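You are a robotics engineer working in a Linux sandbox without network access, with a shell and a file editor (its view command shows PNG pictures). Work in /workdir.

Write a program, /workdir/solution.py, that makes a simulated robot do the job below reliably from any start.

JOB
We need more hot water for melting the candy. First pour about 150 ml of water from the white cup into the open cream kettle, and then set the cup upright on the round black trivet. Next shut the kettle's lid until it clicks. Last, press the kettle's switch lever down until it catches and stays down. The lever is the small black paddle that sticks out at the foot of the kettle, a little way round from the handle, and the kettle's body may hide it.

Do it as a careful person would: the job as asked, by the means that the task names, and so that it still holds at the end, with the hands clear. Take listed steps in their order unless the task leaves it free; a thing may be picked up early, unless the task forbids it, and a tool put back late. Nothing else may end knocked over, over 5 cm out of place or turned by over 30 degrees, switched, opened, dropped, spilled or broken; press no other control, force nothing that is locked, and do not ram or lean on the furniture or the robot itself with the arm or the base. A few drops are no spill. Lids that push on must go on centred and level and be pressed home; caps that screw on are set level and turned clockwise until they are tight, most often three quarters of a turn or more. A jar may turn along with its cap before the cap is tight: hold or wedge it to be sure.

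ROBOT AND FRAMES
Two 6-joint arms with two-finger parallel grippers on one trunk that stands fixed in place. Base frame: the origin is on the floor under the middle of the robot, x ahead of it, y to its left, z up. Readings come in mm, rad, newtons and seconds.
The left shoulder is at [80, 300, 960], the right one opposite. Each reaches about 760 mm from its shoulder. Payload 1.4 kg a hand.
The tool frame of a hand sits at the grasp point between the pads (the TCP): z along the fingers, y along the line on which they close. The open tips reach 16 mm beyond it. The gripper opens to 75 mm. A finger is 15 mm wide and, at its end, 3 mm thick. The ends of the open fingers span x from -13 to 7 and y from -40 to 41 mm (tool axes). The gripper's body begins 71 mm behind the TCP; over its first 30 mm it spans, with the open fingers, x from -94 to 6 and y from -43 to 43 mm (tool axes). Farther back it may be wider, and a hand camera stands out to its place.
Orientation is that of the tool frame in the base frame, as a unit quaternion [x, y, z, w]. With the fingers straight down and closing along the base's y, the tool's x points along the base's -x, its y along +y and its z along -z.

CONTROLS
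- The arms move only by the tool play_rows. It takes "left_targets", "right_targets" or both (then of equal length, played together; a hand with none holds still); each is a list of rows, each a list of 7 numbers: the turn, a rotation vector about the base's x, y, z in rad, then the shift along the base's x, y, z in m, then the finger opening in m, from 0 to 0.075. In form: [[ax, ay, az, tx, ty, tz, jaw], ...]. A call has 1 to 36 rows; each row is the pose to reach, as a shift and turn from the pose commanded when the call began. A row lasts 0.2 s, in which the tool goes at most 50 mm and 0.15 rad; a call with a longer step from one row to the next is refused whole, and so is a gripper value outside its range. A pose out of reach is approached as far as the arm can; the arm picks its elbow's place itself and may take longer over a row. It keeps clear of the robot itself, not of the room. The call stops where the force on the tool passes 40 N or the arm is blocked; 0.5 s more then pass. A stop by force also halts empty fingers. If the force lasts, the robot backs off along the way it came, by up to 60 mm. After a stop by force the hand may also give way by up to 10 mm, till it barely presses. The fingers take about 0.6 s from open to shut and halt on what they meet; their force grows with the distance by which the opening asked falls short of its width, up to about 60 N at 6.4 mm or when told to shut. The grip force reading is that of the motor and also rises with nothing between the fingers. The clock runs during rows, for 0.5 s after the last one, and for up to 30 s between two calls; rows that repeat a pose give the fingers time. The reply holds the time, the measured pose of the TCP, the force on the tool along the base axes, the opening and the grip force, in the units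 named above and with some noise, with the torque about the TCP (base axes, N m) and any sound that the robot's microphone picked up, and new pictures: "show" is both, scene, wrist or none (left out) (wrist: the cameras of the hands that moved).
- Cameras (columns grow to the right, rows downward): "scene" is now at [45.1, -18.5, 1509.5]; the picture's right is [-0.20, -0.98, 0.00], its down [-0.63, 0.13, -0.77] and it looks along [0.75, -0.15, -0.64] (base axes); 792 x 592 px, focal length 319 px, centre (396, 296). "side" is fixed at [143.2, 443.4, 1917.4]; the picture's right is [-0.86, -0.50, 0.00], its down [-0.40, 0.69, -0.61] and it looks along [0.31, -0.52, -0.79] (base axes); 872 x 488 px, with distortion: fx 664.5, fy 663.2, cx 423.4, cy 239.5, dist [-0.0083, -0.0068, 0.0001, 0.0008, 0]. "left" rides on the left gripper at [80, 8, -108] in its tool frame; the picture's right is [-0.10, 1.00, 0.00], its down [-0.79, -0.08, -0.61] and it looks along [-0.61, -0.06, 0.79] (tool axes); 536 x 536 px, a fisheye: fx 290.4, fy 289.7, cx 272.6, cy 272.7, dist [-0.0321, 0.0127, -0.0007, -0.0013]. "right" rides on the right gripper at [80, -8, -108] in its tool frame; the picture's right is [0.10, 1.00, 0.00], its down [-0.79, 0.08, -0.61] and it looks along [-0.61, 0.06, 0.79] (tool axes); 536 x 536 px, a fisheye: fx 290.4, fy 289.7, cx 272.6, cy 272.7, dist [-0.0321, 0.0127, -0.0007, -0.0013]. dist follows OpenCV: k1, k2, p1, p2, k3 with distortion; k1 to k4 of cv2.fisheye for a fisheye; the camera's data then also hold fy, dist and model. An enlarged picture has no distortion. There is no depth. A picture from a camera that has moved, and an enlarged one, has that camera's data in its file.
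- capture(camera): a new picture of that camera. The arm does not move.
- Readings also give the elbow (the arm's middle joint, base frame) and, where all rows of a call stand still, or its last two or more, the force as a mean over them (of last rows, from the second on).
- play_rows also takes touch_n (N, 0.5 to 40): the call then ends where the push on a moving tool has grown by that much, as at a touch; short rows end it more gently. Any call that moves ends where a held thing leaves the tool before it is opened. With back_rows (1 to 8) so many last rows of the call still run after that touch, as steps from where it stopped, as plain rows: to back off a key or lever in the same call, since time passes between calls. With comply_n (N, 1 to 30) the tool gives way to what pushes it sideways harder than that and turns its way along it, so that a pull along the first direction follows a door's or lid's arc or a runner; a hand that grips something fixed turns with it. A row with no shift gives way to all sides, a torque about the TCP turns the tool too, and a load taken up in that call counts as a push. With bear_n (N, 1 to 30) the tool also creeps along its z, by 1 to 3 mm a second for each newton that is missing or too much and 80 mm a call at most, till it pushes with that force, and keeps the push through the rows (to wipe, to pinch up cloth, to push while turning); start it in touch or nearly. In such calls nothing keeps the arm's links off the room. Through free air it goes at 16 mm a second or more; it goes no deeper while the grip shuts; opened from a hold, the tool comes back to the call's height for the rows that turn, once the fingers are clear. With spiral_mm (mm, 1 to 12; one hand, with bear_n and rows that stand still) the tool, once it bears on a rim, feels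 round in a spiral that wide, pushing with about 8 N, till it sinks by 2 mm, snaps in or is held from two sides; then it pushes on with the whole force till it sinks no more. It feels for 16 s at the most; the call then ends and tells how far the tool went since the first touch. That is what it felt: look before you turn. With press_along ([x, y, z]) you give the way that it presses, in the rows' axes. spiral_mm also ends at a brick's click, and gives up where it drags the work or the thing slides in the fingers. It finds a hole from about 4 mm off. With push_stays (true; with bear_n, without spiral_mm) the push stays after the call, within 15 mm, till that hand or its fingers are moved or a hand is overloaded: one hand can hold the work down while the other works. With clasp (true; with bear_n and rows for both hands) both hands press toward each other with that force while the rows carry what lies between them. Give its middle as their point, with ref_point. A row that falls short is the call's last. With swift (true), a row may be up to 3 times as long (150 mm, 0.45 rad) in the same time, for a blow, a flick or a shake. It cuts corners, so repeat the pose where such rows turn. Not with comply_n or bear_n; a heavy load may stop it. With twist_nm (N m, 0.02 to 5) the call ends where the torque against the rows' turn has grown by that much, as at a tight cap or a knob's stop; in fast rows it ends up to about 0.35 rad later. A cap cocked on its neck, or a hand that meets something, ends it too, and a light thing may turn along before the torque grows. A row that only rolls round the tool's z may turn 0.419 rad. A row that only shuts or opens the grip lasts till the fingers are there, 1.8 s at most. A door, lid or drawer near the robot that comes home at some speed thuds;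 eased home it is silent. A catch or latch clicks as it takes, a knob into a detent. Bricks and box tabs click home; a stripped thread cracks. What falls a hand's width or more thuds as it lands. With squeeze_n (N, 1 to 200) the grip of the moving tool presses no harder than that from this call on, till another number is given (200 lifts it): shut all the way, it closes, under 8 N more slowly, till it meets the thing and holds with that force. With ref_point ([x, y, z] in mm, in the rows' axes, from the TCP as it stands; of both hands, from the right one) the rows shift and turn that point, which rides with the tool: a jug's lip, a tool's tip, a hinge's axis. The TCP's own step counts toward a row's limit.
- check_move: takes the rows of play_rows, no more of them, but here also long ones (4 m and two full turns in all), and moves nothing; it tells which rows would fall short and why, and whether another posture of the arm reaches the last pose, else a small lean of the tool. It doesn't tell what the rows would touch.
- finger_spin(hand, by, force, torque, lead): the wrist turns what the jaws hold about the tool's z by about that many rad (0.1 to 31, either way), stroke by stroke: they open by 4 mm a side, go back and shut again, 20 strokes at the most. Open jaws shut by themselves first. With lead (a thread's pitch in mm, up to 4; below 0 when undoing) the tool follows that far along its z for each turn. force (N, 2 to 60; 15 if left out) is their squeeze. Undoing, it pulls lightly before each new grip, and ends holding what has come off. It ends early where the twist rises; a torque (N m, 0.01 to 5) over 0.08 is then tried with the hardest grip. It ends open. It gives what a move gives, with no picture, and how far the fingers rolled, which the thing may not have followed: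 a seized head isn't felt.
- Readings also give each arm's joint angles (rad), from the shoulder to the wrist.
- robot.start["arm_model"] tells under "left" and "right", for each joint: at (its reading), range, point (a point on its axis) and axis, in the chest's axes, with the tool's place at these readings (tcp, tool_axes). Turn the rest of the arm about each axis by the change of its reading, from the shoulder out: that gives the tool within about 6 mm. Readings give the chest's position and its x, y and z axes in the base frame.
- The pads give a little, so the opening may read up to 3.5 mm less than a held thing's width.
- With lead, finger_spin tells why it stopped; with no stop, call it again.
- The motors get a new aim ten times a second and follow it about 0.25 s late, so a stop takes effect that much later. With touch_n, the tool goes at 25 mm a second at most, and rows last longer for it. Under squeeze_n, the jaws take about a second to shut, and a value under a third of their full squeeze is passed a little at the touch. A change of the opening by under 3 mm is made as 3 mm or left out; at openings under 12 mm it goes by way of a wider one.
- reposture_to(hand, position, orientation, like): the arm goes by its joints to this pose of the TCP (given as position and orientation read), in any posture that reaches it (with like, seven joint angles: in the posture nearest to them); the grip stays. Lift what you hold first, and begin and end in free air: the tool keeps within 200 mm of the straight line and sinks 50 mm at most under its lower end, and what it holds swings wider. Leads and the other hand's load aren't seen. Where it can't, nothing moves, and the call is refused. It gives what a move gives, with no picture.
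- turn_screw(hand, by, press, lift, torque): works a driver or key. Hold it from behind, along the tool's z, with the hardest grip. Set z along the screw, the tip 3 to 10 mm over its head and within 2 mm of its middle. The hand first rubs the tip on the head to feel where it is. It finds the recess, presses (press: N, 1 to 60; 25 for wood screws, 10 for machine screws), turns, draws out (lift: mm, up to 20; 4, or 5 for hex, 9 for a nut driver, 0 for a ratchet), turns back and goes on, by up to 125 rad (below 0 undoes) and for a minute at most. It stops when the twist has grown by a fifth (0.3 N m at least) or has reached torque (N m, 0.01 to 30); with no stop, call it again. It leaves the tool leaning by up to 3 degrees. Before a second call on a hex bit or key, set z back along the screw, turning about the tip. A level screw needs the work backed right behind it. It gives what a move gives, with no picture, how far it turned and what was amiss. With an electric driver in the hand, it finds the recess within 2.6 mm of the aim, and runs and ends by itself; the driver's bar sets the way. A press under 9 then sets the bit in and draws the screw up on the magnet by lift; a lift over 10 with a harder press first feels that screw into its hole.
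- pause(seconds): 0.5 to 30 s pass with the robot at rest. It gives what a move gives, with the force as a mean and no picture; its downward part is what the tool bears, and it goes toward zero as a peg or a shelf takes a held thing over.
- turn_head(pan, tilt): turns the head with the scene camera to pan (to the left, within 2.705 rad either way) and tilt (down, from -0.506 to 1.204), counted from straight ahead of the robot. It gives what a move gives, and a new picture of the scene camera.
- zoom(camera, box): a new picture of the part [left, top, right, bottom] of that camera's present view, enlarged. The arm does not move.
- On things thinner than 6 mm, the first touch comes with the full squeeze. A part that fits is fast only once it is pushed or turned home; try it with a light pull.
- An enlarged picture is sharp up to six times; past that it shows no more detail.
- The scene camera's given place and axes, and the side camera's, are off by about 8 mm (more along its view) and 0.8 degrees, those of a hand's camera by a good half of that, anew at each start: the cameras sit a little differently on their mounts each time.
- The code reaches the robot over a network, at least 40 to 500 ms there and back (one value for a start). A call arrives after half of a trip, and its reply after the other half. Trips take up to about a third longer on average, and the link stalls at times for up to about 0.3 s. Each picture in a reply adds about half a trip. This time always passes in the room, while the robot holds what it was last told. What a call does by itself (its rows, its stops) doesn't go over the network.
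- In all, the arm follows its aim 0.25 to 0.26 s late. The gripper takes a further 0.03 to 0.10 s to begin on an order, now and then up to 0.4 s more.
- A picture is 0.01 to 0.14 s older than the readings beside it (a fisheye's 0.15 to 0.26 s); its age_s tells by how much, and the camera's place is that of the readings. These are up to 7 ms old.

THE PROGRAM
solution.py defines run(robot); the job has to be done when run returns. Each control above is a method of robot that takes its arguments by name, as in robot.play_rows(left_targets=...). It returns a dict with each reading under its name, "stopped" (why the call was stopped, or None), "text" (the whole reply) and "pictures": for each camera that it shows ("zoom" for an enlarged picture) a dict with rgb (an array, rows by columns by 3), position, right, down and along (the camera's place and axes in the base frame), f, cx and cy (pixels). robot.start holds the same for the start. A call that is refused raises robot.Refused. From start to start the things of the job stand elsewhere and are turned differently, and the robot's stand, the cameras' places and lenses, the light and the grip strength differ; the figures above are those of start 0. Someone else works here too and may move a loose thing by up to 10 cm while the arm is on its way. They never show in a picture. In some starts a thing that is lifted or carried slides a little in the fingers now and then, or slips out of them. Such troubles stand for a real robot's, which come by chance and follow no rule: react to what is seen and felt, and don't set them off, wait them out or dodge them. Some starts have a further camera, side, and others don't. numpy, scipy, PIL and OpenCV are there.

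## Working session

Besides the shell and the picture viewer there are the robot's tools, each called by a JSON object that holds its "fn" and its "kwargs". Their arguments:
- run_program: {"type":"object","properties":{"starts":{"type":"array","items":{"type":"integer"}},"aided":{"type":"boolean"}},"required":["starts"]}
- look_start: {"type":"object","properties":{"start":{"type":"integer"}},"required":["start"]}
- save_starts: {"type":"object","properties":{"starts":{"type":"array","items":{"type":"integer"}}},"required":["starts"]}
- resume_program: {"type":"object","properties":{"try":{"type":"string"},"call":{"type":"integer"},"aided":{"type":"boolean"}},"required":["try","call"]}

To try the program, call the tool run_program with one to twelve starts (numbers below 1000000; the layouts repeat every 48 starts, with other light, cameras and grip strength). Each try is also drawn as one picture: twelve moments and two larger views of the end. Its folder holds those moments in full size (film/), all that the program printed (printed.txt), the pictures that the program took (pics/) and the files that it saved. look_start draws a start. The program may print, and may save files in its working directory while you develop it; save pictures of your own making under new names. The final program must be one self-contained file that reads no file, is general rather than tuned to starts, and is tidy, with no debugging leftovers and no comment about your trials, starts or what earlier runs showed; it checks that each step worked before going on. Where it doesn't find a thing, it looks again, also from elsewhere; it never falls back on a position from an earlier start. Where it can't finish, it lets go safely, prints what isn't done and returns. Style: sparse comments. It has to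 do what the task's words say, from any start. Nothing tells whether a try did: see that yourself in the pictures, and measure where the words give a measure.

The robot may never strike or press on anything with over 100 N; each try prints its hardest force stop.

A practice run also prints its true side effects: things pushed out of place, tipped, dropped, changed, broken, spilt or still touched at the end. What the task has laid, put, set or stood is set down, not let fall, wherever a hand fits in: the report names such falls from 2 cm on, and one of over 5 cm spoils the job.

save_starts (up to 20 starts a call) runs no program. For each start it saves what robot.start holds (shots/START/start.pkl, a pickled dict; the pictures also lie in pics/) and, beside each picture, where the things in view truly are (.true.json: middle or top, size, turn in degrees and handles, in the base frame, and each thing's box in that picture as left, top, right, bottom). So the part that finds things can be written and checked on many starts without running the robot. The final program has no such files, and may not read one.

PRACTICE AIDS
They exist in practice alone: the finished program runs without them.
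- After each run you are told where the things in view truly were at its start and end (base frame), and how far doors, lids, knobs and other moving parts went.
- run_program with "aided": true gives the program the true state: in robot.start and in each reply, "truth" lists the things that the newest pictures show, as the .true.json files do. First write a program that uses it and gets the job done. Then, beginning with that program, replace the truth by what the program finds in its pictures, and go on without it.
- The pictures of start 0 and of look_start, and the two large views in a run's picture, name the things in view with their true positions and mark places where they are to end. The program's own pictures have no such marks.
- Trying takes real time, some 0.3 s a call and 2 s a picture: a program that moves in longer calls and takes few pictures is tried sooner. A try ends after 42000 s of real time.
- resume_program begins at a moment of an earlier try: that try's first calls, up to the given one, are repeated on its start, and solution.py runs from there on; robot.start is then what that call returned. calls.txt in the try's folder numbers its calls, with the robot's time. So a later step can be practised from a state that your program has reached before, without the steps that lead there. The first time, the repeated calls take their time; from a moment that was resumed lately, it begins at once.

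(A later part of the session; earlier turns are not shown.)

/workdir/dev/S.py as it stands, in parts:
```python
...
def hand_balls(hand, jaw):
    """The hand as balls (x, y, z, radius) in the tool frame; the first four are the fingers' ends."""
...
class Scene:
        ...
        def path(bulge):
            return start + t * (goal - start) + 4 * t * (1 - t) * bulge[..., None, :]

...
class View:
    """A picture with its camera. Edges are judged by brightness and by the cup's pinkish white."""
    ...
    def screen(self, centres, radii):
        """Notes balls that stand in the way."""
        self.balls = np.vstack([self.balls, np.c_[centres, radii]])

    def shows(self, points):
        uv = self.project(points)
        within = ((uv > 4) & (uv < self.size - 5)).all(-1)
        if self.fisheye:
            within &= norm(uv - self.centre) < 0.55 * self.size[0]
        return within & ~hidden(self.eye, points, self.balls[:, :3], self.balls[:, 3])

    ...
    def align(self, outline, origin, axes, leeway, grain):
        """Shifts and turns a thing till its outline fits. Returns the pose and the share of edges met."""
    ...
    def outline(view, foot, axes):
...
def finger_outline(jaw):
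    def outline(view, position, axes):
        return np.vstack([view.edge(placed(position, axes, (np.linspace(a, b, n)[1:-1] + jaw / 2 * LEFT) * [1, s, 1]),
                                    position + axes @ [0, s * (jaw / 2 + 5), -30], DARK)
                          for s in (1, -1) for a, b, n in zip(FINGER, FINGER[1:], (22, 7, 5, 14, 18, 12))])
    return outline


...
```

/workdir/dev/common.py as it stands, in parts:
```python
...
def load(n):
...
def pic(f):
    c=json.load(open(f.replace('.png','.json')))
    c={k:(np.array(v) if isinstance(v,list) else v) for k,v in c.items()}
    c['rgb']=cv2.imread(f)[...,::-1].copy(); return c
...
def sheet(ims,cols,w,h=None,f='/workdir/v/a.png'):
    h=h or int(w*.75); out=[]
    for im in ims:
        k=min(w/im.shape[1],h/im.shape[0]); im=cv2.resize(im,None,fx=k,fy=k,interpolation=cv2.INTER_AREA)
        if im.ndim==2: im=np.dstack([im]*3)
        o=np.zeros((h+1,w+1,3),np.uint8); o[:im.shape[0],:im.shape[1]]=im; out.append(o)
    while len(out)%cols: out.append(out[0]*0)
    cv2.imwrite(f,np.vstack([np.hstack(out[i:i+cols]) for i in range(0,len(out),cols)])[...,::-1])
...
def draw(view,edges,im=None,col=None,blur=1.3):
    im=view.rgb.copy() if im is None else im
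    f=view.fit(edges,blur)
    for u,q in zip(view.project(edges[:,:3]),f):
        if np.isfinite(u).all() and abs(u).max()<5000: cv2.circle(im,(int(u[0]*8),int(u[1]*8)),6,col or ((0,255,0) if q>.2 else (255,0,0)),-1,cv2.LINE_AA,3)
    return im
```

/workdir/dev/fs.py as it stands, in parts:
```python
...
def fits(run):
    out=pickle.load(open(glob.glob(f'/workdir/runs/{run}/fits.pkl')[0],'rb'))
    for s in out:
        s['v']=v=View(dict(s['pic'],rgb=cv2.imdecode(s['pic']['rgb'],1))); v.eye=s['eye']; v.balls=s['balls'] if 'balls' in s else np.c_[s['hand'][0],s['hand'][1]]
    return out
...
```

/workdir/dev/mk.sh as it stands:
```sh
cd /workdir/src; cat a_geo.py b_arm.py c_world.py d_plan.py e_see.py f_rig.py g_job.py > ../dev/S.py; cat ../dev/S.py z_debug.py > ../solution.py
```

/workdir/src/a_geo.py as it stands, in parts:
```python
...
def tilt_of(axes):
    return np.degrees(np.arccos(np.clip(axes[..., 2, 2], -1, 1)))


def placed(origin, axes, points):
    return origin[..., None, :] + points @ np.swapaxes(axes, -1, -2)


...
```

View /workdir/runs/038_start42/film.png

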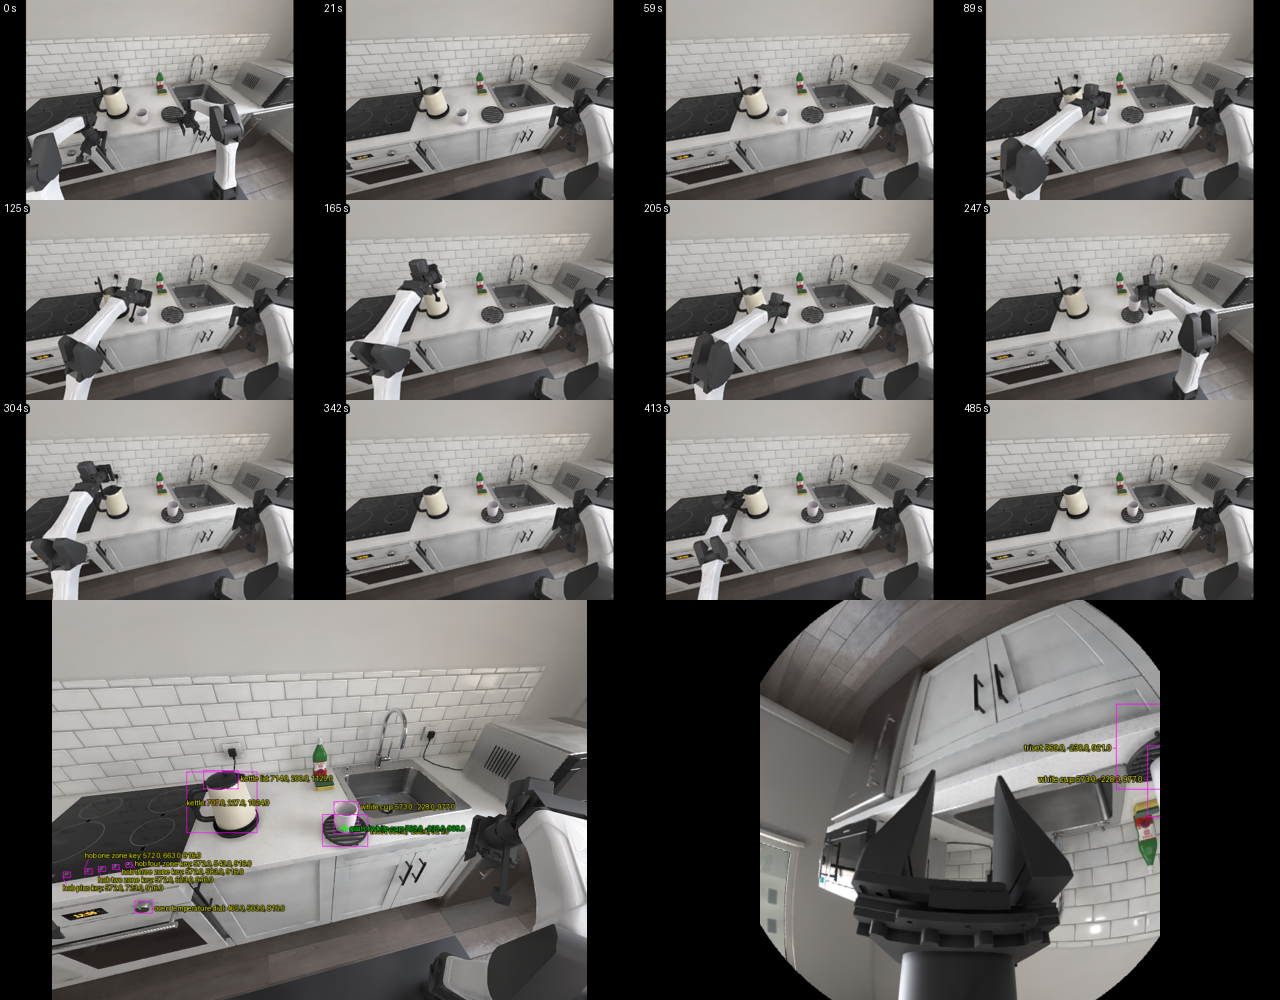

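```bash
cd /workdir && sh dev/mk.sh && cat dev/fs.py dev/lg.sh dev/mock.py && sed -n 1,30p src/z_debug.py
```

```text
# fs.py cols width run[:n,n|who] ...
import sys; from common import *; from S import *
def fits(run):
    out=pickle.load(open(glob.glob(f'/workdir/runs/{run}/fits.pkl')[0],'rb'))
    for s in out:
        s['v']=v=View(dict(s['pic'],rgb=cv2.imdecode(s['pic']['rgb'],1))); v.eye=s['eye']; v.balls=s['balls'] if 'balls' in s else np.c_[s['hand'][0],s['hand'][1]]
    return out
if __name__=='__main__':
    ims=[]
    for a in sys.argv[3:]:
        run,_,sel=a.partition(':')
        for s in fits(run):
            if not sel or str(s['n']) in sel.split(',') or s['who'] in sel.split(','):
                e=s['edges']; e=e[s['v'].shows(e[:,:3])]; im=draw(s['v'],e) if len(e) else s['v'].rgb.copy(); cv2.putText(im,'%s %d %.2f'%(run[9:],s['n'],s['got'][2]),(6,30),0,1,(255,255,0),2); ims.append(im)
    sheet(ims,int(sys.argv[1]),int(sys.argv[2]))
# lg.sh run from to
grep -v -e wrist_view -e water /workdir/runs/$1/log.txt | awk -v a=$2 -v b=$3 '$1>=a && $1<=b' | sed 's/open.*//; s/  */ /g; s/\([0-9]\)\.\([] ]\)/\1\2/g; s/\[ /[/g; s/follow //; s/align //'
"""Dry run of the control flow with a perfect arm and stubbed vision: mock.py starts..."""
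import sys,os,io,contextlib; from common import *; import S; from S import *
os.makedirs('/tmp/mock',exist_ok=True); os.chdir('/tmp/mock')
class Robot:
    class Refused(Exception): pass
    def __init__(s,n,dk=(0,0)):
        s.start,T=load(n); s.st=dict(s.start); d=np.r_[dk,0]
        s.K=Kettle(np.array(T['kettle']['centre'][:2]+[910.])+[11,-30,0]+d,turn(UP,110.))
        s.cup=(np.array(T['white cup']['centre'][:2]+[1005.])+d,np.eye(3)); s.triv=np.array(T['trivet']['centre'][:2]+[910.])+d
        s.water=200.; s.held=None; s.gap=99; s.cupgap=99; s.off=0; s.t=0; s.clicked=set()
    def reply(s,text='',**p): return dict(s.st,stopped=None,text=text,pictures=p,clock=s.t)
    def capture(s,camera): return s.reply(**{camera:s.start['pictures'][camera]})
    def zoom(s,camera,box): return s.reply(zoom=s.start['pictures'][camera])
    def turn_head(s,**k): return s.capture('scene')
    def play_rows(s,**k):
        (key,rows),=k.items(); h=key.split('_')[0]; p0=np.array(s.st[h+'_position'],float); A0=Rotation.from_quat(s.st[h+'_orientation']); text=''
        assert 0<len(rows)<=36; job=S.JOB[-1]; arm=job.rig.arms[h]; p0,A0=tool_pose(h,arm.aim); A0=Rotation.from_matrix(A0)
        names=[sys._getframe(i).f_code.co_name for i in range(1,10)]
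        for r in rows:
            p=p0+1000*np.array(r[3:6]); A=(Rotation.from_rotvec(r[:3])*A0).as_matrix(); s.t+=.2
            q=joints_for(h,p,A)[0]; q=q+arm.give(q,arm.force)-FRICTION*arm.drag; p,A=tool_pose(h,q); jaw=r[6]*1000
            if jaw==0 and not s.held and 'pick_cup' in names: s.held=(h,(s.cup[0]-p)@A,A.T@s.cup[1])
            if s.held and s.held[0]==h:
                if jaw>10: s.held=None; s.cup=(np.r_[s.cup[0][:2],1023. if norm((s.cup[0]-s.triv)[:2])<90 else 1005.],np.eye(3))
                else:
                    jaw=8.; s.cup=(p+A@s.held[1],A@s.held[2]); t=tilt_of(s.cup[1]); w=cup_volume(2-CUP_BORE*np.sin(np.radians(t)),t)
                    s.cupgap=min(s.cupgap,s.K.gap(placed(*s.cup,CUP_SHELL)).min())
                    if w<s.water: s.water=w; R=placed(*s.cup,revolve([(0,42)],5)); s.off=max(s.off,norm((R[R[:,2].argmin()]-s.K.mouth)[:2]))
            elif jaw==0 and 'grip' in names: jaw=21.
            if 'travel' in names and jaw>0: s.gap=min(s.gap,Scene(s.K).arm_gaps(h,q,jaw).min())
            if jaw==0 and 'travel' not in names: s.K.lid=3.
        if 'press' in names and arm.force[2]>12: text='heard: click'
        s.st.update({h+'_position':p,h+'_orientation':Rotation.from_matrix(A).as_quat(),h+'_opening':jaw}); return s.reply(text)
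def align(v,outline,o,A,*a):
    n=outline.__qualname__
    if 'kettle' in n: return R.K.foot+0,R.K.axes,.9
    if 'cup' in n: return R.cup[0],Rotation.align_vectors([R.cup[1][:,2]],[A[:,2]])[0].as_matrix()@A,.9
    return (R.triv if 'arc' in n else o),A,.9
def kettle_outline(lid,step=3):
    def kettle(v,f,A): return np.full((5,8),-abs(lid-R.K.lid))
    return kettle
S.View.align=align; S.kettle_outline=kettle_outline; S.View.fit=lambda v,e,b:e[:,0]; S.View.shows=lambda v,p:np.ones(len(p),bool)
S.likeness=lambda v,k:k.axes[0]@R.K.axes[0]; S.lid_angle=lambda *a:R.K.lid; S.likely_places=lambda *a:[np.array([500.,0,910])]; S.water_in=lambda *a:R.water; S.glows=lambda *a:True
exec(open('/workdir/src/z_debug.py').read(),S.__dict__)
for a in sys.argv[1:]:
    n,*dk=map(int,a.split(',')); R=Robot(n,dk or (0,0)); del S.JOB[:],S.BRIEF[:],S.LOG[:],S.SHOTS[:]
    with contextlib.redirect_stdout(io.StringIO()) as f: S.run(R)
    out=f.getvalue().split('\n')
    print(a,R.K.foot[:2].astype(int),*[o for o in out[:-2] if 'Poured' not in o],*[b.split()[0].split(':')[0] for b in S.BRIEF if b[0] in 'lre' and b!='lit'],'gap%d cup%d off%d left%d t%d'%(R.gap,R.cupgap,R.off,R.water,R.t),flush=True)


import pickle, sys
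np.set_printoptions(precision=0, suppress=True, linewidth=200)
MOVES=[]; LOG=[]; SHOTS=[]; BRIEF=[]; JOB=[]
def log(*a): LOG.append('%3d %s'%(getattr(JOB[0].rig,'n',0),' '.join(str(x) for x in a)))
def _wrap(cls,name,after):
    f=getattr(cls,name)
    def g(self,*a,**k):
        r=f(self,*a,**k); after(self,r,*a,**k); return r
    setattr(cls,name,g)
_wrap(Job,'__init__',lambda s,r,*a,**k:JOB.append(s))
def _call(s,r,name,**k):
    s.n=getattr(s,'n',0)+1
    ex=[l for l in r['text'].split('\n') if 'heard' in l or 'out of reach' in l]
    if r.get('stopped') or ex: log('!!',r.get('stopped'),*ex)
    if r.get('stopped'): BRIEF.append('STOP@%d'%s.n)
_wrap(Rig,'call',_call)
def _align(v,r,outline,o,A,*a):
    fr=sys._getframe(2); who=fr.f_code.co_qualname.split('.')[1]
    log('align',who,'%.2f'%r[2],r[0],'d',r[0]-o,'tilt %.1f>%.1f'%(tilt_of(A),tilt_of(r[1])),'yaw %.0f'%bearing(r[1][:,0]),'open',[a.opening for a in JOB[0].rig.arms.values()])
    if who!='wrist_view':
        SHOTS.append(dict(who=who,n=JOB[0].rig.n,pic=dict(v.picture,rgb=cv2.imencode('.png',v.rgb)[1]),eye=v.eye.copy(),balls=v.balls,guess=(o,A),got=r,edges=outline(v,*r[:2]),args=a,pose={h:x.pose for h,x in JOB[0].rig.arms.items()}))
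        if r[2]<(.8 if 'cup' in who else .68) and sum('low' in b for b in BRIEF)<8: BRIEF.append('low:%s=%.2f'%(who,r[2]))
_wrap(View,'align',_align)
def _seen(s,r,*a,**k):
    log('water',r); BRIEF.append('o%.1f'%s.carrier.opening+('/%dml'%r if r is not None else ''))
_wrap(Job,'measure_water',_seen); _wrap(Job,'pick_cup',_seen)
_wrap(Press,'aim_at',lambda s,r,*a,**k:log('press plan',s.hand,'%.0f'%s.cost,s.angles))
_wrap(Job,'choose_hold',lambda s,r,*a,**k:BRIEF.append('%s%d %dml'%(r[0].hand[0],r[1].slant,s.water)))
```

{"fn": "run_program", "kwargs": {"starts": [42,46,43]}}

```text
start 42: the program ran to its end; ended at 345 s after 127 calls; force stops 0; side effects: none; picture: runs/039_start42/film.png
truly, at the start (base frame, mm): white cup middle [560.0, 10.0, 958.0], turned 180.0 degrees; kettle middle [700.0, 230.0, 1024.0], turned 110.0 degrees; trivet middle [569.0, -230.0, 921.0], turned 83.0 degrees; kettle lid middle [692.0, 250.0, 1182.0], turned to 82.0 degrees (shut 0.0, open 82.0); kettle switch middle [783.0, 285.0, 948.0], turned to 0.0 degrees (shut 0.0, open 14.0); oven temperature dial middle [465.0, 503.0, 816.0], turned to -0.0 degrees (shut 0.0, open 260.0); hob four zone key middle [572.0, 543.0, 916.0], slid to -0.0 (shut 0.0, open 2.0); hob three zone key middle [572.0, 583.0, 916.0], slid to -0.0 (shut 0.0, open 2.0); kettle base middle [711.0, 200.0, 921.0], turned -71.0 degrees; hob two zone key middle [572.0, 623.0, 916.0], slid to -0.0 (shut 0.0, open 2.0); hob one zone key middle [572.0, 663.0, 916.0], slid to -0.0 (shut 0.0, open 2.0); kitchen unit cupboard door middle [527.0, 95.0, 515.0], turned to 0.0 degrees (shut 0.0, open 94.0)
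truly, at the end (base frame, mm): white cup middle [579.0, -229.0, 977.0], turned 134.0 degrees; kettle middle [704.0, 228.0, 1024.0], turned 107.0 degrees; trivet middle [569.0, -230.0, 921.0], turned 83.0 degrees; kettle lid middle [712.0, 201.0, 1125.0], turned to -0.0 degrees (shut 0.0, open 82.0); kettle switch middle [788.0, 279.0, 939.0], turned to 14.0 degrees (shut 0.0, open 14.0); oven temperature dial middle [465.0, 503.0, 816.0], turned to -0.0 degrees (shut 0.0, open 260.0); hob four zone key middle [572.0, 543.0, 916.0], slid to -0.0 (shut 0.0, open 2.0); hob three zone key middle [572.0, 583.0, 916.0], slid to -0.0 (shut 0.0, open 2.0); hob two zone key middle [572.0, 623.0, 916.0], slid to -0.0 (shut 0.0, open 2.0); hob one zone key middle [572.0, 663.0, 916.0], slid to -0.0 (shut 0.0, open 2.0); hob plus key middle [572.0, 723.0, 916.0], slid to -0.0 (shut 0.0, open 2.0)
truly, parts that move: kettle lid turns from 0 (shut) to 82 (open) degrees: 82 at the start, -0 to 82 on the way, -0 at the end; kettle switch turns from 0 (shut) to 14 (open) degrees: 0 at the start, 0 to 14 on the way, 14 at the end; oven temperature dial turns from 0 (shut) to 260 (open) degrees: -0 at the start, -0 to -0 on the way, -0 at the end; hob four zone key slides from 0 (shut) to 2 (open) mm: -0 at the start, -0 to -0 on the way, -0 at the end; hob three zone key slides from 0 (shut) to 2 (open) mm: -0 at the start, -0 to -0 on the way, -0 at the end; hob two zone key slides from 0 (shut) to 2 (open) mm: -0 at the start, -0 to -0 on the way, -0 at the end; hob one zone key slides from 0 (shut) to 2 (open) mm: -0 at the start, -0 to -0 on the way, -0 at the end; kitchen unit cupboard door turns from 0 (shut) to 94 (open) degrees: 0 at the start, 0 to 0 on the way, 0 at the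 end
Poured about 144 ml.
Setback: the hand brushed the kettle
Done.
l35 194ml o8.0 o8.0/198ml o8.0/53ml r35 49ml o7.0 l:click18N err14@104 err13@116 err13@117 l:click6N UNLIT t345

start 46: the program ran to its end; ended at 256 s after 88 calls; force stops 0; side effects: none; picture: runs/039_start46/film.png
truly, at the start (base frame, mm): white cup middle [375.0, -114.0, 958.0], turned -177.0 degrees; kettle middle [550.0, 80.0, 1024.0], turned 110.0 degrees; trivet middle [545.0, -353.0, 919.0], turned 179.0 degrees; kettle lid middle [542.0, 100.0, 1182.0], turned to 82.0 degrees (shut 0.0, open 82.0); kettle switch middle [633.0, 135.0, 948.0], turned to 0.0 degrees (shut 0.0, open 14.0); hob four zone key middle [422.0, 393.0, 916.0], slid to -0.0 (shut 0.0, open 2.0); hob three zone key middle [422.0, 433.0, 916.0], slid to -0.0 (shut 0.0, open 2.0); oven temperature dial middle [315.0, 353.0, 816.0], turned to -0.0 degrees (shut 0.0, open 260.0); hob two zone key middle [422.0, 473.0, 916.0], slid to -0.0 (shut 0.0, open 2.0); hob one zone key middle [422.0, 513.0, 916.0], slid to -0.0 (shut 0.0, open 2.0); hob plus key middle [422.0, 573.0, 916.0], slid to -0.0 (shut 0.0, open 2.0); hob minus key middle [422.0, 613.0, 916.0], slid to -0.0 (shut 0.0, open 2.0); kettle base middle [561.0, 50.0, 921.0], turned -71.0 degrees; hob power key middle [422.0, 653.0, 916.0], slid to -0.0 (shut 0.0, open 2.0); oven mode dial middle [315.0, 693.0, 816.0], turned to -0.0 degrees (shut 0.0, open 270.0)
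truly, at the end (base frame, mm): white cup middle [549.0, -355.0, 976.0], turned 134.0 degrees; kettle middle [550.0, 80.0, 1024.0], turned 110.0 degrees; trivet middle [545.0, -353.0, 919.0], turned 179.0 degrees; kettle lid middle [559.0, 53.0, 1125.0], turned to -0.0 degrees (shut 0.0, open 82.0); kettle switch middle [632.0, 134.0, 939.0], turned to 14.0 degrees (shut 0.0, open 14.0); hob two zone key middle [422.0, 473.0, 916.0], slid to -0.0 (shut 0.0, open 2.0); hob one zone key middle [422.0, 513.0, 916.0], slid to -0.0 (shut 0.0, open 2.0); hob three zone key middle [422.0, 433.0, 916.0], slid to -0.0 (shut 0.0, open 2.0); hob plus key middle [422.0, 573.0, 916.0], slid to -0.0 (shut 0.0, open 2.0); hob four zone key middle [422.0, 393.0, 916.0], slid to -0.0 (shut 0.0, open 2.0); hob minus key middle [422.0, 613.0, 916.0], slid to -0.0 (shut 0.0, open 2.0); hob power key middle [422.0, 653.0, 916.0], slid to -0.0 (shut 0.0, open 2.0); oven temperature dial middle [315.0, 353.0, 816.0], turned to -0.0 degrees (shut 0.0, open 260.0); oven mode dial middle [315.0, 693.0, 816.0], turned to -0.0 degrees (shut 0.0, open 270.0)
truly, parts that move: kettle lid turns from 0 (shut) to 82 (open) degrees: 82 at the start, -0 to 82 on the way, -0 at the end; kettle switch turns from 0 (shut) to 14 (open) degrees: 0 at the start, 0 to 14 on the way, 14 at the end; hob four zone key slides from 0 (shut) to 2 (open) mm: -0 at the start, -0 to -0 on the way, -0 at the end; hob three zone key slides from 0 (shut) to 2 (open) mm: -0 at the start, -0 to -0 on the way, -0 at the end; oven temperature dial turns from 0 (shut) to 260 (open) degrees: -0 at the start, -0 to -0 on the way, -0 at the end; hob two zone key slides from 0 (shut) to 2 (open) mm: -0 at the start, -0 to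 -0 on the way, -0 at the end; hob one zone key slides from 0 (shut) to 2 (open) mm: -0 at the start, -0 to -0 on the way, -0 at the end; hob plus key slides from 0 (shut) to 2 (open) mm: -0 at the start, -0 to -0 on the way, -0 at the end
Poured about 141 ml.
Done.
r35 194ml o9.0 o9.0/200ml o8.7/59ml l:click15N l:click6N lit t256

start 43: the program ran to its end; ended at 302 s after 107 calls; force stops 0; side effects: none; picture: runs/039_start43/film.png
truly, at the start (base frame, mm): white cup middle [455.0, -7.0, 958.0], turned 136.0 degrees; kettle middle [550.0, 230.0, 1024.0], turned 110.0 degrees; trivet middle [543.0, -190.0, 919.0], turned 5.0 degrees; kettle lid middle [542.0, 250.0, 1182.0], turned to 82.0 degrees (shut 0.0, open 82.0); kettle switch middle [633.0, 285.0, 948.0], turned to 0.0 degrees (shut 0.0, open 14.0); hob four zone key middle [422.0, 543.0, 916.0], slid to -0.0 (shut 0.0, open 2.0); kettle base middle [561.0, 200.0, 921.0], turned -71.0 degrees; oven temperature dial middle [315.0, 503.0, 816.0], turned to -0.0 degrees (shut 0.0, open 260.0); hob three zone key middle [422.0, 583.0, 916.0], slid to -0.0 (shut 0.0, open 2.0); hob two zone key middle [422.0, 623.0, 916.0], slid to -0.0 (shut 0.0, open 2.0); hob one zone key middle [422.0, 663.0, 916.0], slid to -0.0 (shut 0.0, open 2.0)
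truly, at the end (base frame, mm): white cup middle [550.0, -192.0, 976.0], turned 105.0 degrees; kettle middle [550.0, 230.0, 1024.0], turned 110.0 degrees; trivet middle [543.0, -190.0, 919.0], turned 5.0 degrees; kettle lid middle [559.0, 203.0, 1125.0], turned to -0.0 degrees (shut 0.0, open 82.0); kettle switch middle [632.0, 284.0, 939.0], turned to 14.0 degrees (shut 0.0, open 14.0); hob four zone key middle [422.0, 543.0, 916.0], slid to -0.0 (shut 0.0, open 2.0); hob three zone key middle [422.0, 583.0, 916.0], slid to -0.0 (shut 0.0, open 2.0); oven temperature dial middle [315.0, 503.0, 816.0], turned to -0.0 degrees (shut 0.0, open 260.0); hob two zone key middle [422.0, 623.0, 916.0], slid to -0.0 (shut 0.0, open 2.0); hob one zone key middle [422.0, 663.0, 916.0], slid to -0.0 (shut 0.0, open 2.0)
truly, parts that move: kettle lid turns from 0 (shut) to 82 (open) degrees: 82 at the start, 0 to 82 on the way, -0 at the end; kettle switch turns from 0 (shut) to 14 (open) degrees: 0 at the start, 0 to 14 on the way, 14 at the end; hob four zone key slides from 0 (shut) to 2 (open) mm: -0 at the start, -0 to -0 on the way, -0 at the end; oven temperature dial turns from 0 (shut) to 260 (open) degrees: -0 at the start, -0 to -0 on the way, -0 at the end; hob three zone key slides from 0 (shut) to 2 (open) mm: -0 at the start, -0 to -0 on the way, -0 at the end; hob two zone key slides from 0 (shut) to 2 (open) mm: -0 at the start, -0 to -0 on the way, -0 at the end; hob one zone key slides from 0 (shut) to 2 (open) mm: -0 at the start, -0 to -0 on the way, -0 at the end; hob plus key slides from 0 (shut) to 2 (open) mm: -0 at the start, -0 to -0 on the way, -0 at the end
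Poured about 148 ml.
Done.
l35 193ml o8.8 o8.4/201ml o8.4/53ml low:see_held_cup=0.47 low:see_held_cup=0.70 r35 47ml o8.4 l:click15N l:click10N lit t301
```

```bash
cd /workdir/dev && cat common.py && ls ../runs/038_start46/pics | grep -E "right.png|left.png" | head -12 | tr '\n' ' '; ls ../runs/039_start46/pics | grep -E "right.png|left.png" | head -12| tr '\n' ' ';  ls ../runs/039_start42/pics | grep -E "right.png|left.png" | tr '\n' ' '; sh lg.sh 039_start42 92 127
```

```text
import pickle, json, glob, os, numpy as np
def load(n):
    s=pickle.load(open(f'/workdir/shots/{n}/start.pkl','rb'))
    T={}
    for f in sorted(glob.glob(f'/workdir/shots/{n}/pics/*.true.json')):
        cam=os.path.basename(f).split('_')[1].split('.')[0]
        for t in json.load(open(f))['things']:
            d=T.setdefault(t['name'],dict(t,boxes={}))
            if 'box' in t: d['boxes'][cam]=t['box']
    return s,T
def starts():
    return sorted(int(x) for x in os.listdir('/workdir/shots'))
import cv2
def pic(f):
    c=json.load(open(f.replace('.png','.json')))
    c={k:(np.array(v) if isinstance(v,list) else v) for k,v in c.items()}
    c['rgb']=cv2.imread(f)[...,::-1].copy(); return c
def shots(run):
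    out={}
    for tag,p,T,pose,hold in pickle.load(open(f'/workdir/runs/{run}/shots.pkl','rb')):
        out[tag]=(dict(p,rgb=cv2.imdecode(p['rgb'],1)),T,pose,hold)
    return out
RUNS=['016_start0']+['018_start%d'%n for n in(1,8,13,16,27,29)]
def sheet(ims,cols,w,h=None,f='/workdir/v/a.png'):
    h=h or int(w*.75); out=[]
    for im in ims:
        k=min(w/im.shape[1],h/im.shape[0]); im=cv2.resize(im,None,fx=k,fy=k,interpolation=cv2.INTER_AREA)
        if im.ndim==2: im=np.dstack([im]*3)
        o=np.zeros((h+1,w+1,3),np.uint8); o[:im.shape[0],:im.shape[1]]=im; out.append(o)
    while len(out)%cols: out.append(out[0]*0)
    cv2.imwrite(f,np.vstack([np.hstack(out[i:i+cols]) for i in range(0,len(out),cols)])[...,::-1])
np.set_printoptions(precision=1,suppress=True,linewidth=170)
def draw(view,edges,im=None,col=None,blur=1.3):
    im=view.rgb.copy() if im is None else im
    f=view.fit(edges,blur)
    for u,q in zip(view.project(edges[:,:3]),f):
        if np.isfinite(u).all() and abs(u).max()<5000: cv2.circle(im,(int(u[0]*8),int(u[1]*8)),6,col or ((0,255,0) if q>.2 else (255,0,0)),-1,cv2.LINE_AA,3)
    return im
000_left.png 000_right.png 013_right.png 024_right.png 027_right.png 034_right.png 075_left.png 080_left.png 084_left.png 100_left.png 105_left.png 110_left.png 000_left.png 000_right.png 013_right.png 016_right.png 022_right.png 066_left.png 071_left.png 075_left.png 092_left.png 097_left.png 102_left.png 110_left.png 000_left.png 000_right.png 015_left.png 017_left.png 024_left.png 059_right.png 061_right.png 067_right.png 094_left.png 098_left.png 101_left.png 118_left.png 123_left.png 133_left.png 138_left.png 143_left.png 150_left.png  92 left withdraw [702 182 1248] err [-3 1 8] F [0 0 0] [-5 1 -4] o 59.8
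 93 left travel [255 478 1075] err [1 -2 2] F [0 0 0] [2 1 2] o 59.8
 94 find_kettle 0.87 [722 192 906] d [3 2 -4] tilt 0.0>0.0 yaw 107 
 94 press plan left 288 [-40 0 67]
 94 press plan left 181 [-25 0 -69]
 94 press plan right 5049 [31 0 75]
 94 press plan right 4882 [55 0 -106]
 95 left travel [742 384 1055] err [-2 -1 2] F [0 0 0] [-8 -2 -0] o 74.6
 96 kettle_from 0.90 [722 191 907] d [4 1 -3] tilt 0.0>1.3 yaw 109 
 96 press plan left 186 [-25 -1 -69]
 97 left creep [750 369 1052] err [-1 0 2] F [0 0 0] [-14 -4 -0] o 74.6
 98 left creep [758 356 1047] err [-1 1 2] F [0 0 0] [6 3 1] o 74.6
 99 left creep [764 340 1042] err [-1 1 3] F [0 0 0] [-0 1 2] o 74.6
100 left creep [772 324 1038] err [0 0 3] F [0 0 0] [-11 -2 -0] o 74.6
101 kettle_from 0.90 [710 199 913] d [-12 8 6] tilt 1.3>2.0 yaw 109 
101 press plan left 178 [-26 -1 -69]
102 left creep [774 308 1025] err [0 -0 -9] F [0 0 0] [6 2 0] o 74.6
103 left creep [775 292 1019] err [0 0 -11] F [0 0 0] [-2 0 -1] o 74.6
104 left creep [774 288 1016] err [-1 11 -9] F [0 0 0] [8 5 -1] o 74.6
105 left withdraw [743 384 1046] err [1 0 -9] F [0 0 0] [1 0 -1] o 74.6
106 left travel [253 479 1074] err [-0 -2 1] F [0 0 0] [1 0 2] o 74.6
107 find_kettle 0.84 [722 193 905] d [4 2 -5] tilt 0.0>0.0 yaw 107 
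107 press plan left 288 [-40 0 67]
107 press plan left 181 [-25 0 -69]
107 press plan right 5049 [31 0 75]
107 press plan right 4882 [55 0 -106]
108 left travel [746 384 1052] err [2 -0 -1] F [0 0 0] [-9 -2 0] o 74.6
109 kettle_from 0.91 [721 192 907] d [3 2 -3] tilt 0.0>1.3 yaw 109 
109 press plan left 184 [-25 -1 -69]
110 left creep [754 369 1050] err [1 -0 2] F [0 0 0] [-14 -5 -1] o 74.6
111 left creep [760 355 1045] err [0 1 2] F [0 0 0] [-0 -0 1] o 74.6
112 left creep [765 340 1038] err [-0 1 -0] F [0 0 0] [-8 -2 1] o 74.6
113 left creep [770 325 1033] err [0 1 -2] F [0 0 0] [-5 -1 1] o 74.6
114 kettle_from 0.84 [705 199 910] d [-16 7 3] tilt 1.3>3.0 yaw 109 
114 press plan left 172 [-26 2 -69]
115 left creep [773 308 1019] err [1 -1 -10] F [0 0 0] [7 2 1] o 74.6
116 left creep [772 292 1011] err [0 -0 -14] F [0 0 0] [2 1 -2] o 74.6
117 left creep [772 283 1008] err [-0 6 -12] F [0 0 0] [-5 2 -2] o 74.6
118 kettle_from 0.74 [714 197 911] d [9 -2 1] tilt 3.0>2.7 yaw 109 
119 left creep [777 283 1015] err [-2 9 -1] F [0 0 0] [-12 0 -0] o 74.6
120 left creep [778 282 1007] err [-1 8 6] F [0 0 0] [-10 -1 3] o 74.6
121 left press [778 283 996] err [0 1 -10] F [0 0 3] [4 1 4] o 74.2
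122 !! None heard: click
122 left press [778 283 986] err [-0 1 -21] F [0 0 6] [9 1 4] o 74.2
123 left press [777 281 999] err [-0 -1 -7] F [0 0 1] [-3 -0 -2] o 74.6
124 left switch_on [778 278 1019] err [-1 4 -7] F [0 0 0] [-3 1 -2] o 74.6
126 left withdraw [748 385 1043] err [2 1 -10] F [0 0 0] [7 1 -1] o 74.6
127 left travel [250 480 1073] err [-3 0 -0] F [0 0 0] [1 -1 -3] o 74.6
```

```bash
cd /workdir/dev && python3 - <<'E'
from common import *
R='/workdir/runs/'
for a in ('038_start42','039_start42','038_start46','039_start46'):
    print(a,[os.path.basename(f) for f in glob.glob(R+a+'/pics/000*.png')], pic(R+a+'/pics/000_scene.png')['position'], pic(R+a+'/pics/000_scene.png')['rgb'].mean((0,1)), pic(R+a+'/pics/000_left.png')['rgb'].mean((0,1)))
fs=['038_start42/pics/015_left','038_start42/pics/026_left','038_start42/pics/037_left','039_start42/pics/015_left','038_start46/pics/013_right','039_start46/pics/013_right']
sheet([pic(R+f+'.png')['rgb'] for f in fs],3,430,430)
E
```

```text
038_start42 ['000_scene.png', '000_left.png', '000_right.png', '000_side.png'] [  46.5  -19.8 1512.8] [139.7 140.7 140.5] [117.2 132.4 140.1]
039_start42 ['000_scene.png', '000_left.png', '000_right.png', '000_side.png'] [  46.5  -19.8 1512.8] [139.7 140.7 140.5] [117.2 132.3 140.1]
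038_start46 ['000_scene.png', '000_left.png', '000_right.png', '000_side.png'] [  43.4    2.3 1502.9] [147.5 141.1 138.9] [142.4 143.2 148.9]
039_start46 ['000_scene.png', '000_left.png', '000_right.png', '000_side.png'] [  43.4    2.3 1502.9] [147.5 141.1 138.9] [142.4 143.2 148.9]
```

View /workdir/v/a.png

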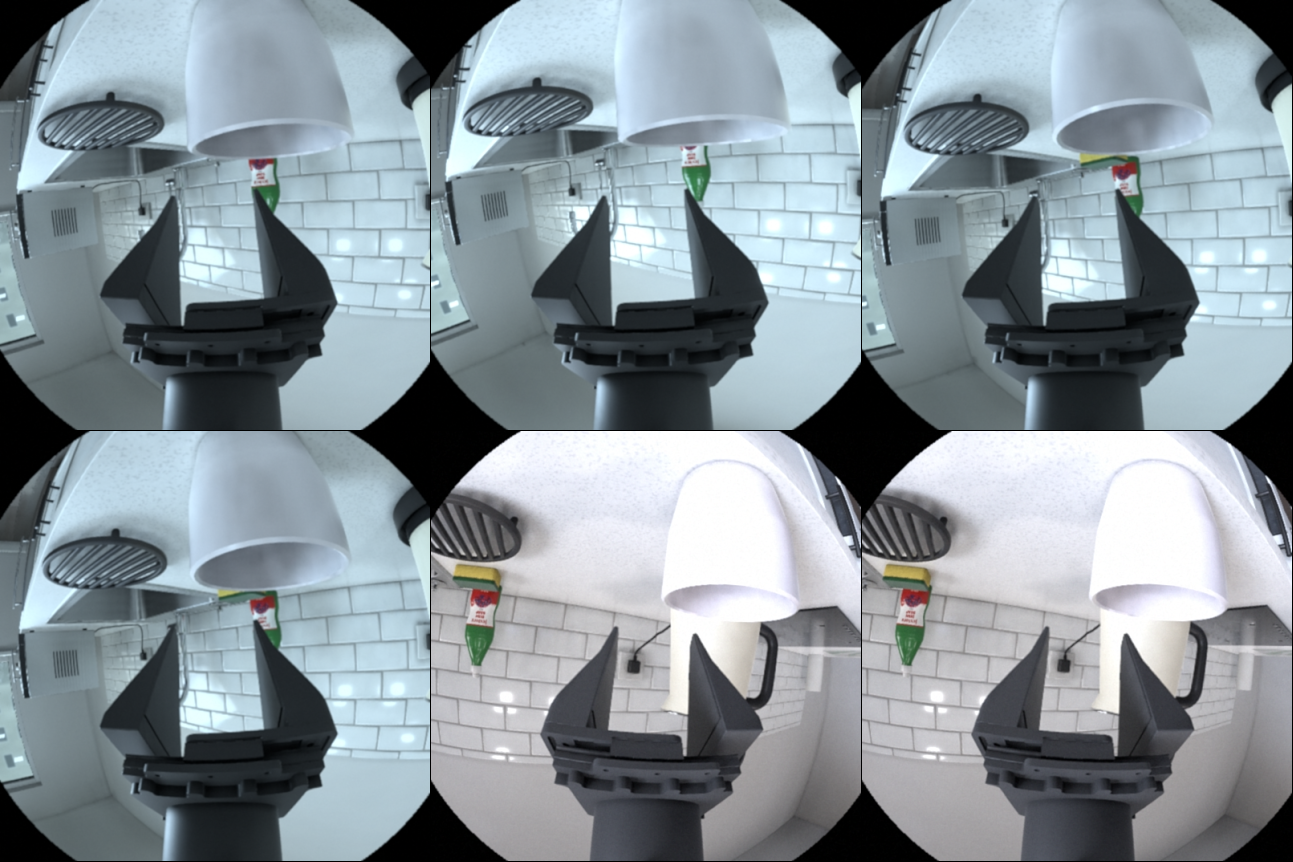

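```bash
cd /workdir/dev && cat > rp.py <<'E'
from fs import *
R='/workdir/runs/'
def tool_of(p,hand):
    s=load(0)[0]; c=s['pictures'][hand]
    P=np.array(s[hand+'_position']); A=Rotation.from_quat(s[hand+'_orientation']).as_matrix()
    C=np.array([c[k] for k in('right','down','along')]).T
    rel=A.T@C; off=(np.array(c['position'])-P)@A
    C=np.array([p[k] for k in('right','down','along')]).T
    A=Rotation.from_matrix(C@rel.T).as_matrix(); return np.array(p['position'])-A@off,A
def wrist(f,opening,shift=None):
    hand=f.split('_')[-1]; p=pic(R+f+'.png'); view=View(p); position,axes=tool_of(p,hand)
    seen,_,fit=view.align(finger_outline(opening),position,axes,[11,11,11,0,0,0],0.5)
    sh=(position-seen)@axes if fit>.62 else np.zeros(3)
    view.eye+=axes@sh; b=hand_balls(hand,opening)[:-3]; view.screen(placed(position,axes,b[:,:3]),b[:,3])
    view.info=(fit,sh,position,axes); return view
def shown(v,outline,got,txt=''):
    e=outline(v,*got[:2]); e=e[v.shows(e[:,:3])]; im=draw(v,e); cv2.putText(im,'%s %.2f'%(txt,got[2]),(6,30),0,1,(255,255,0),2); return im
E
python3 - <<'E'
from rp import *
ims=[]
for f,ref in [('038_start42/pics/015_left','039_start42'),('038_start42/pics/026_left','039_start42'),('038_start42/pics/037_left','039_start42'),('039_start42/pics/015_left','039_start42'),('038_start46/pics/013_right','039_start46'),('039_start46/pics/013_right','039_start46')]:
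    g=[s for s in fits(ref) if s['who']=='pick_cup'][0]['guess']
    v=wrist(f,50.); got=v.align(cup_outline,*g,[32,32,32,6,6,0],.6)
    print(f,v.info[:2],got[0]-g[0],tilt_of(got[1]),got[2]); ims.append(shown(v,cup_outline,got))
sheet(ims,3,430,430)
E
```

```text
038_start42/pics/015_left (np.float64(1.0), array([ 0.3,  2.5, -1.3])) [ 15.  -22.1  -0.2] 3.405560533679955 0.58984375
038_start42/pics/026_left (np.float64(1.0), array([ 0.3,  2.5, -1.4])) [ 17.8 -24.    1.5] 3.159086212745575 0.6324786324786325
038_start42/pics/037_left (np.float64(1.0), array([ 0.2,  2.5, -1.3])) [-10.6   2.6   7.3] 0.7105384288995876 0.9551569506726457
039_start42/pics/015_left (np.float64(0.9772727272727273), array([ 0.3,  2.5, -1.3])) [-11.4   2.6   8. ] 1.2762763426421524 0.9251101321585903
038_start46/pics/013_right (np.float64(0.9621212121212122), array([ 7.8, -4.1, -4.9])) [-4.5  3.8 15.6] 4.7924755432452075 0.8661417322834646
039_start46/pics/013_right (np.float64(0.9696969696969697), array([ 7.7, -4.1, -4.7])) [-4.1  3.1 15.7] 4.801584719106586 0.8888888888888888
```

View /workdir/v/a.png

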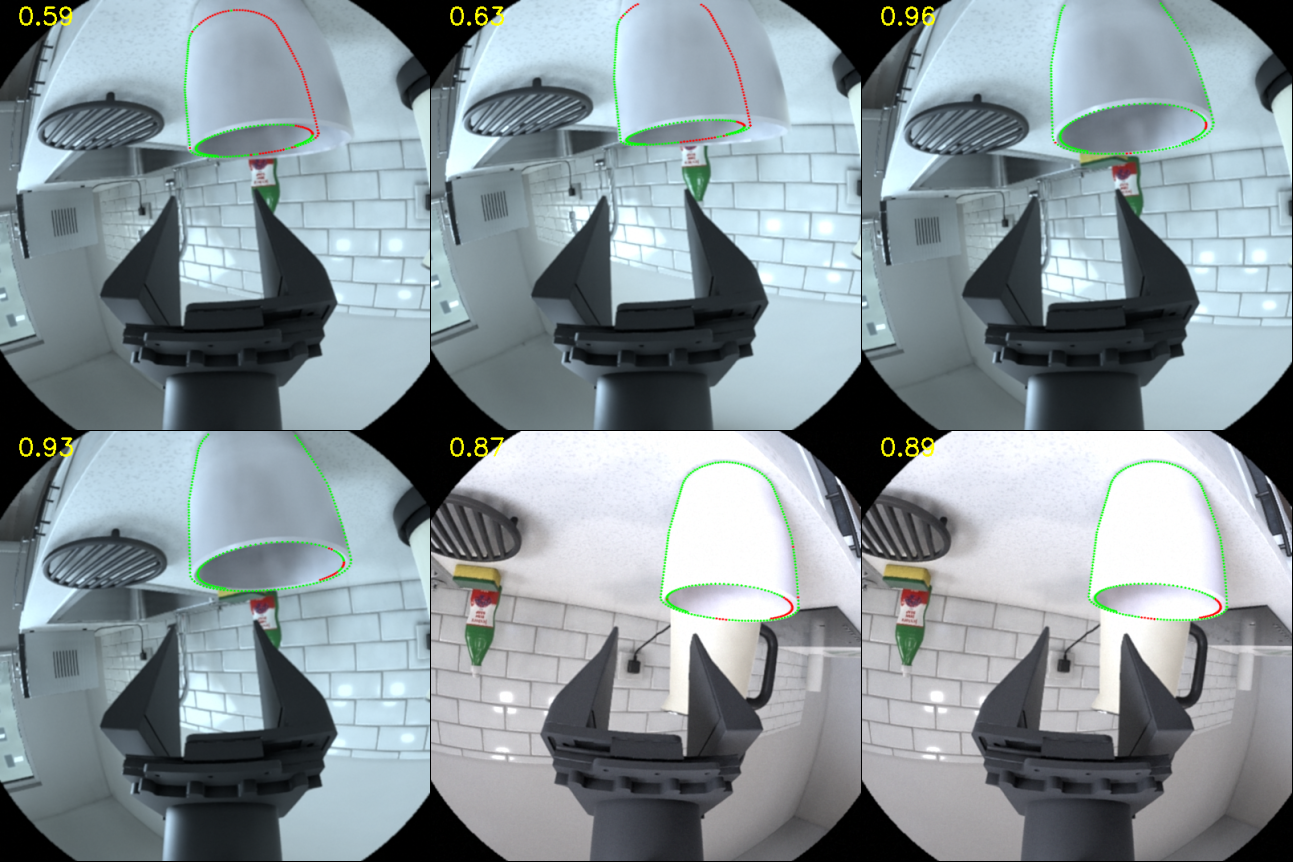

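```bash
cd /workdir/dev && sh lg.sh 039_start42 1 20; sh lg.sh 039_start46 1 14; cat ../runs/038_start46/calls.txt | sed -n 1,26p | paste - - - -
```

```text
 1 left withdraw [362 303 999] err [-1 0 -1] F [0 0 0] [4 -1 2] o 74.9
 2 left travel [253 481 1077] err [-0 1 4] F [0 0 0] [3 0 0] o 74.9
 3 right withdraw [360 -304 999] err [-2 -1 -0] F [0 0 0] [6 -0 2] o 74.9
 4 right travel [253 -481 1077] err [-1 -1 4] F [0 0 0] [1 -0 -1] o 74.9
 6 find_kettle 0.85 [721 191 906] d [5 -1 -4] tilt 0.0>0.0 yaw 109 
 8 find_trivet 0.78 [581 -240 914] d [-3 0 4] tilt 0.0>0.0 yaw -0 
 10 find_cup 0.97 [573 2 1003] d [5 2 -2] tilt 0.0>0.0 yaw 0 
 10 pour plan left 35.0 68 [143 -114 17 41 -60 -53 -18 -27 -2 -17 70 87 61 41]
 10 pour plan left 30.0 58 [131 -111 30 43 -55 -58 -15 -24 -2 -12 45 87 63 39]
 10 pour plan left 25.0 48 [139 -103 18 39 -49 -24 -14 -17 -7 -14 101 85 53 45]
 10 pour plan right 35.0 2711 [207 -75 -18 1 -34 -50 -28 -28 -21 -18 75 72 22 52]
 10 pour plan right 30.0 2482 [192 -75 -7 20 -47 -42 -28 -28 -27 -28 47 72 34 30]
 10 pour plan right 25.0 2293 [194 -73 -25 13 -58 -55 -28 -28 -18 -13 62 72 39 24]
 11 left travel [554 -33 1081] err [1 -0 0] F [0 0 0] [-7 6 -4] o 49.9
 12 left pick_cup [552 -32 1049] err [-1 0 -5] F [0 0 0] [6 -3 2] o 49.9
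 13 pick_cup 0.93 [562 4 1011] d [-11 3 8] tilt 0.0>1.3 yaw -125 
 14 left pick_cup [541 -28 1041] err [-1 1 -3] F [0 0 0] [5 -4 2] o 49.9
 15 pick_cup 0.87 [563 3 1011] d [1 -1 -0] tilt 1.3>0.2 yaw -125 
 16 left pick_cup [544 -31 1012] err [1 0 -1] F [0 0 0] [0 -1 2] o 49.9
 17 left pick_cup [543 -31 1003] err [-0 -0 1] F [0 0 0] [0 0 2] o 49.9
 19 left pick_cup [544 -31 1043] err [1 -0 4] F [0 0 -5] [-11 7 -10] o 8.0
 20 see_held_cup 0.99 [570 -2 1050] d [6 -5 0] tilt 0.7>1.5 yaw -128 
 1 left travel [253 480 1074] err [-1 -0 1] F [0 0 0] [1 0 3] o 75.0
 2 right travel [254 -478 1074] err [1 2 0] F [0 0 0] [4 -2 4] o 75.0
 4 find_kettle 0.90 [562 58 918] d [-6 -2 8] tilt 0.0>0.0 yaw 109 
 6 find_trivet 0.83 [555 -347 916] d [-5 1 6] tilt 0.0>0.0 yaw 0 
 8 find_cup 0.91 [382 -108 1007] d [2 0 2] tilt 0.0>0.0 yaw 0 
 8 pour plan left 35.0 31 [152 -93 20 36 -42 -3 -3 -12 15 -10 102 84 53 50]
 8 pour plan right 35.0 25 [160 -89 8 28 -49 -33 4 -13 3 -13 104 84 56 41]
 9 right travel [401 -141 1080] err [0 1 -4] F [0 0 0] [0 -0 2] o 50.1
 10 right pick_cup [400 -142 1055] err [-1 -0 -2] F [0 0 0] [3 3 3] o 50.1
 11 pick_cup 0.89 [376 -106 1022] d [-5 2 16] tilt 0.0>4.8 yaw -65 
 12 right pick_cup [393 -142 1054] err [-1 -0 1] F [0 0 0] [3 2 2] o 50.1
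 13 pick_cup 0.87 [376 -106 1024] d [-0 -0 2] tilt 4.8>4.6 yaw -65 
 14 right pick_cup [395 -141 1024] err [-0 0 -2] F [0 0 0] [-0 0 1] o 50.1
1 3.3 s play_rows	2 6.6 s play_rows	3 6.8 s capture	4 8.6 s zoom
5 17.9 s capture	6 20.2 s zoom	7 22.4 s capture	8 24.3 s zoom
9 35.9 s play_rows	10 37.6 s play_rows	11 37.8 s capture	12 45.3 s play_rows
13 45.6 s zoom	14 47.8 s zoom	15 56.1 s zoom	16 57.9 s zoom
17 68.7 s play_rows	18 70.4 s play_rows	19 70.5 s capture	20 74.2 s play_rows
21 74.4 s capture	22 78.7 s play_rows	23 80.4 s play_rows	24 82.7 s play_rows
25 85.6 s play_rows	26 85.8 s capture		
```

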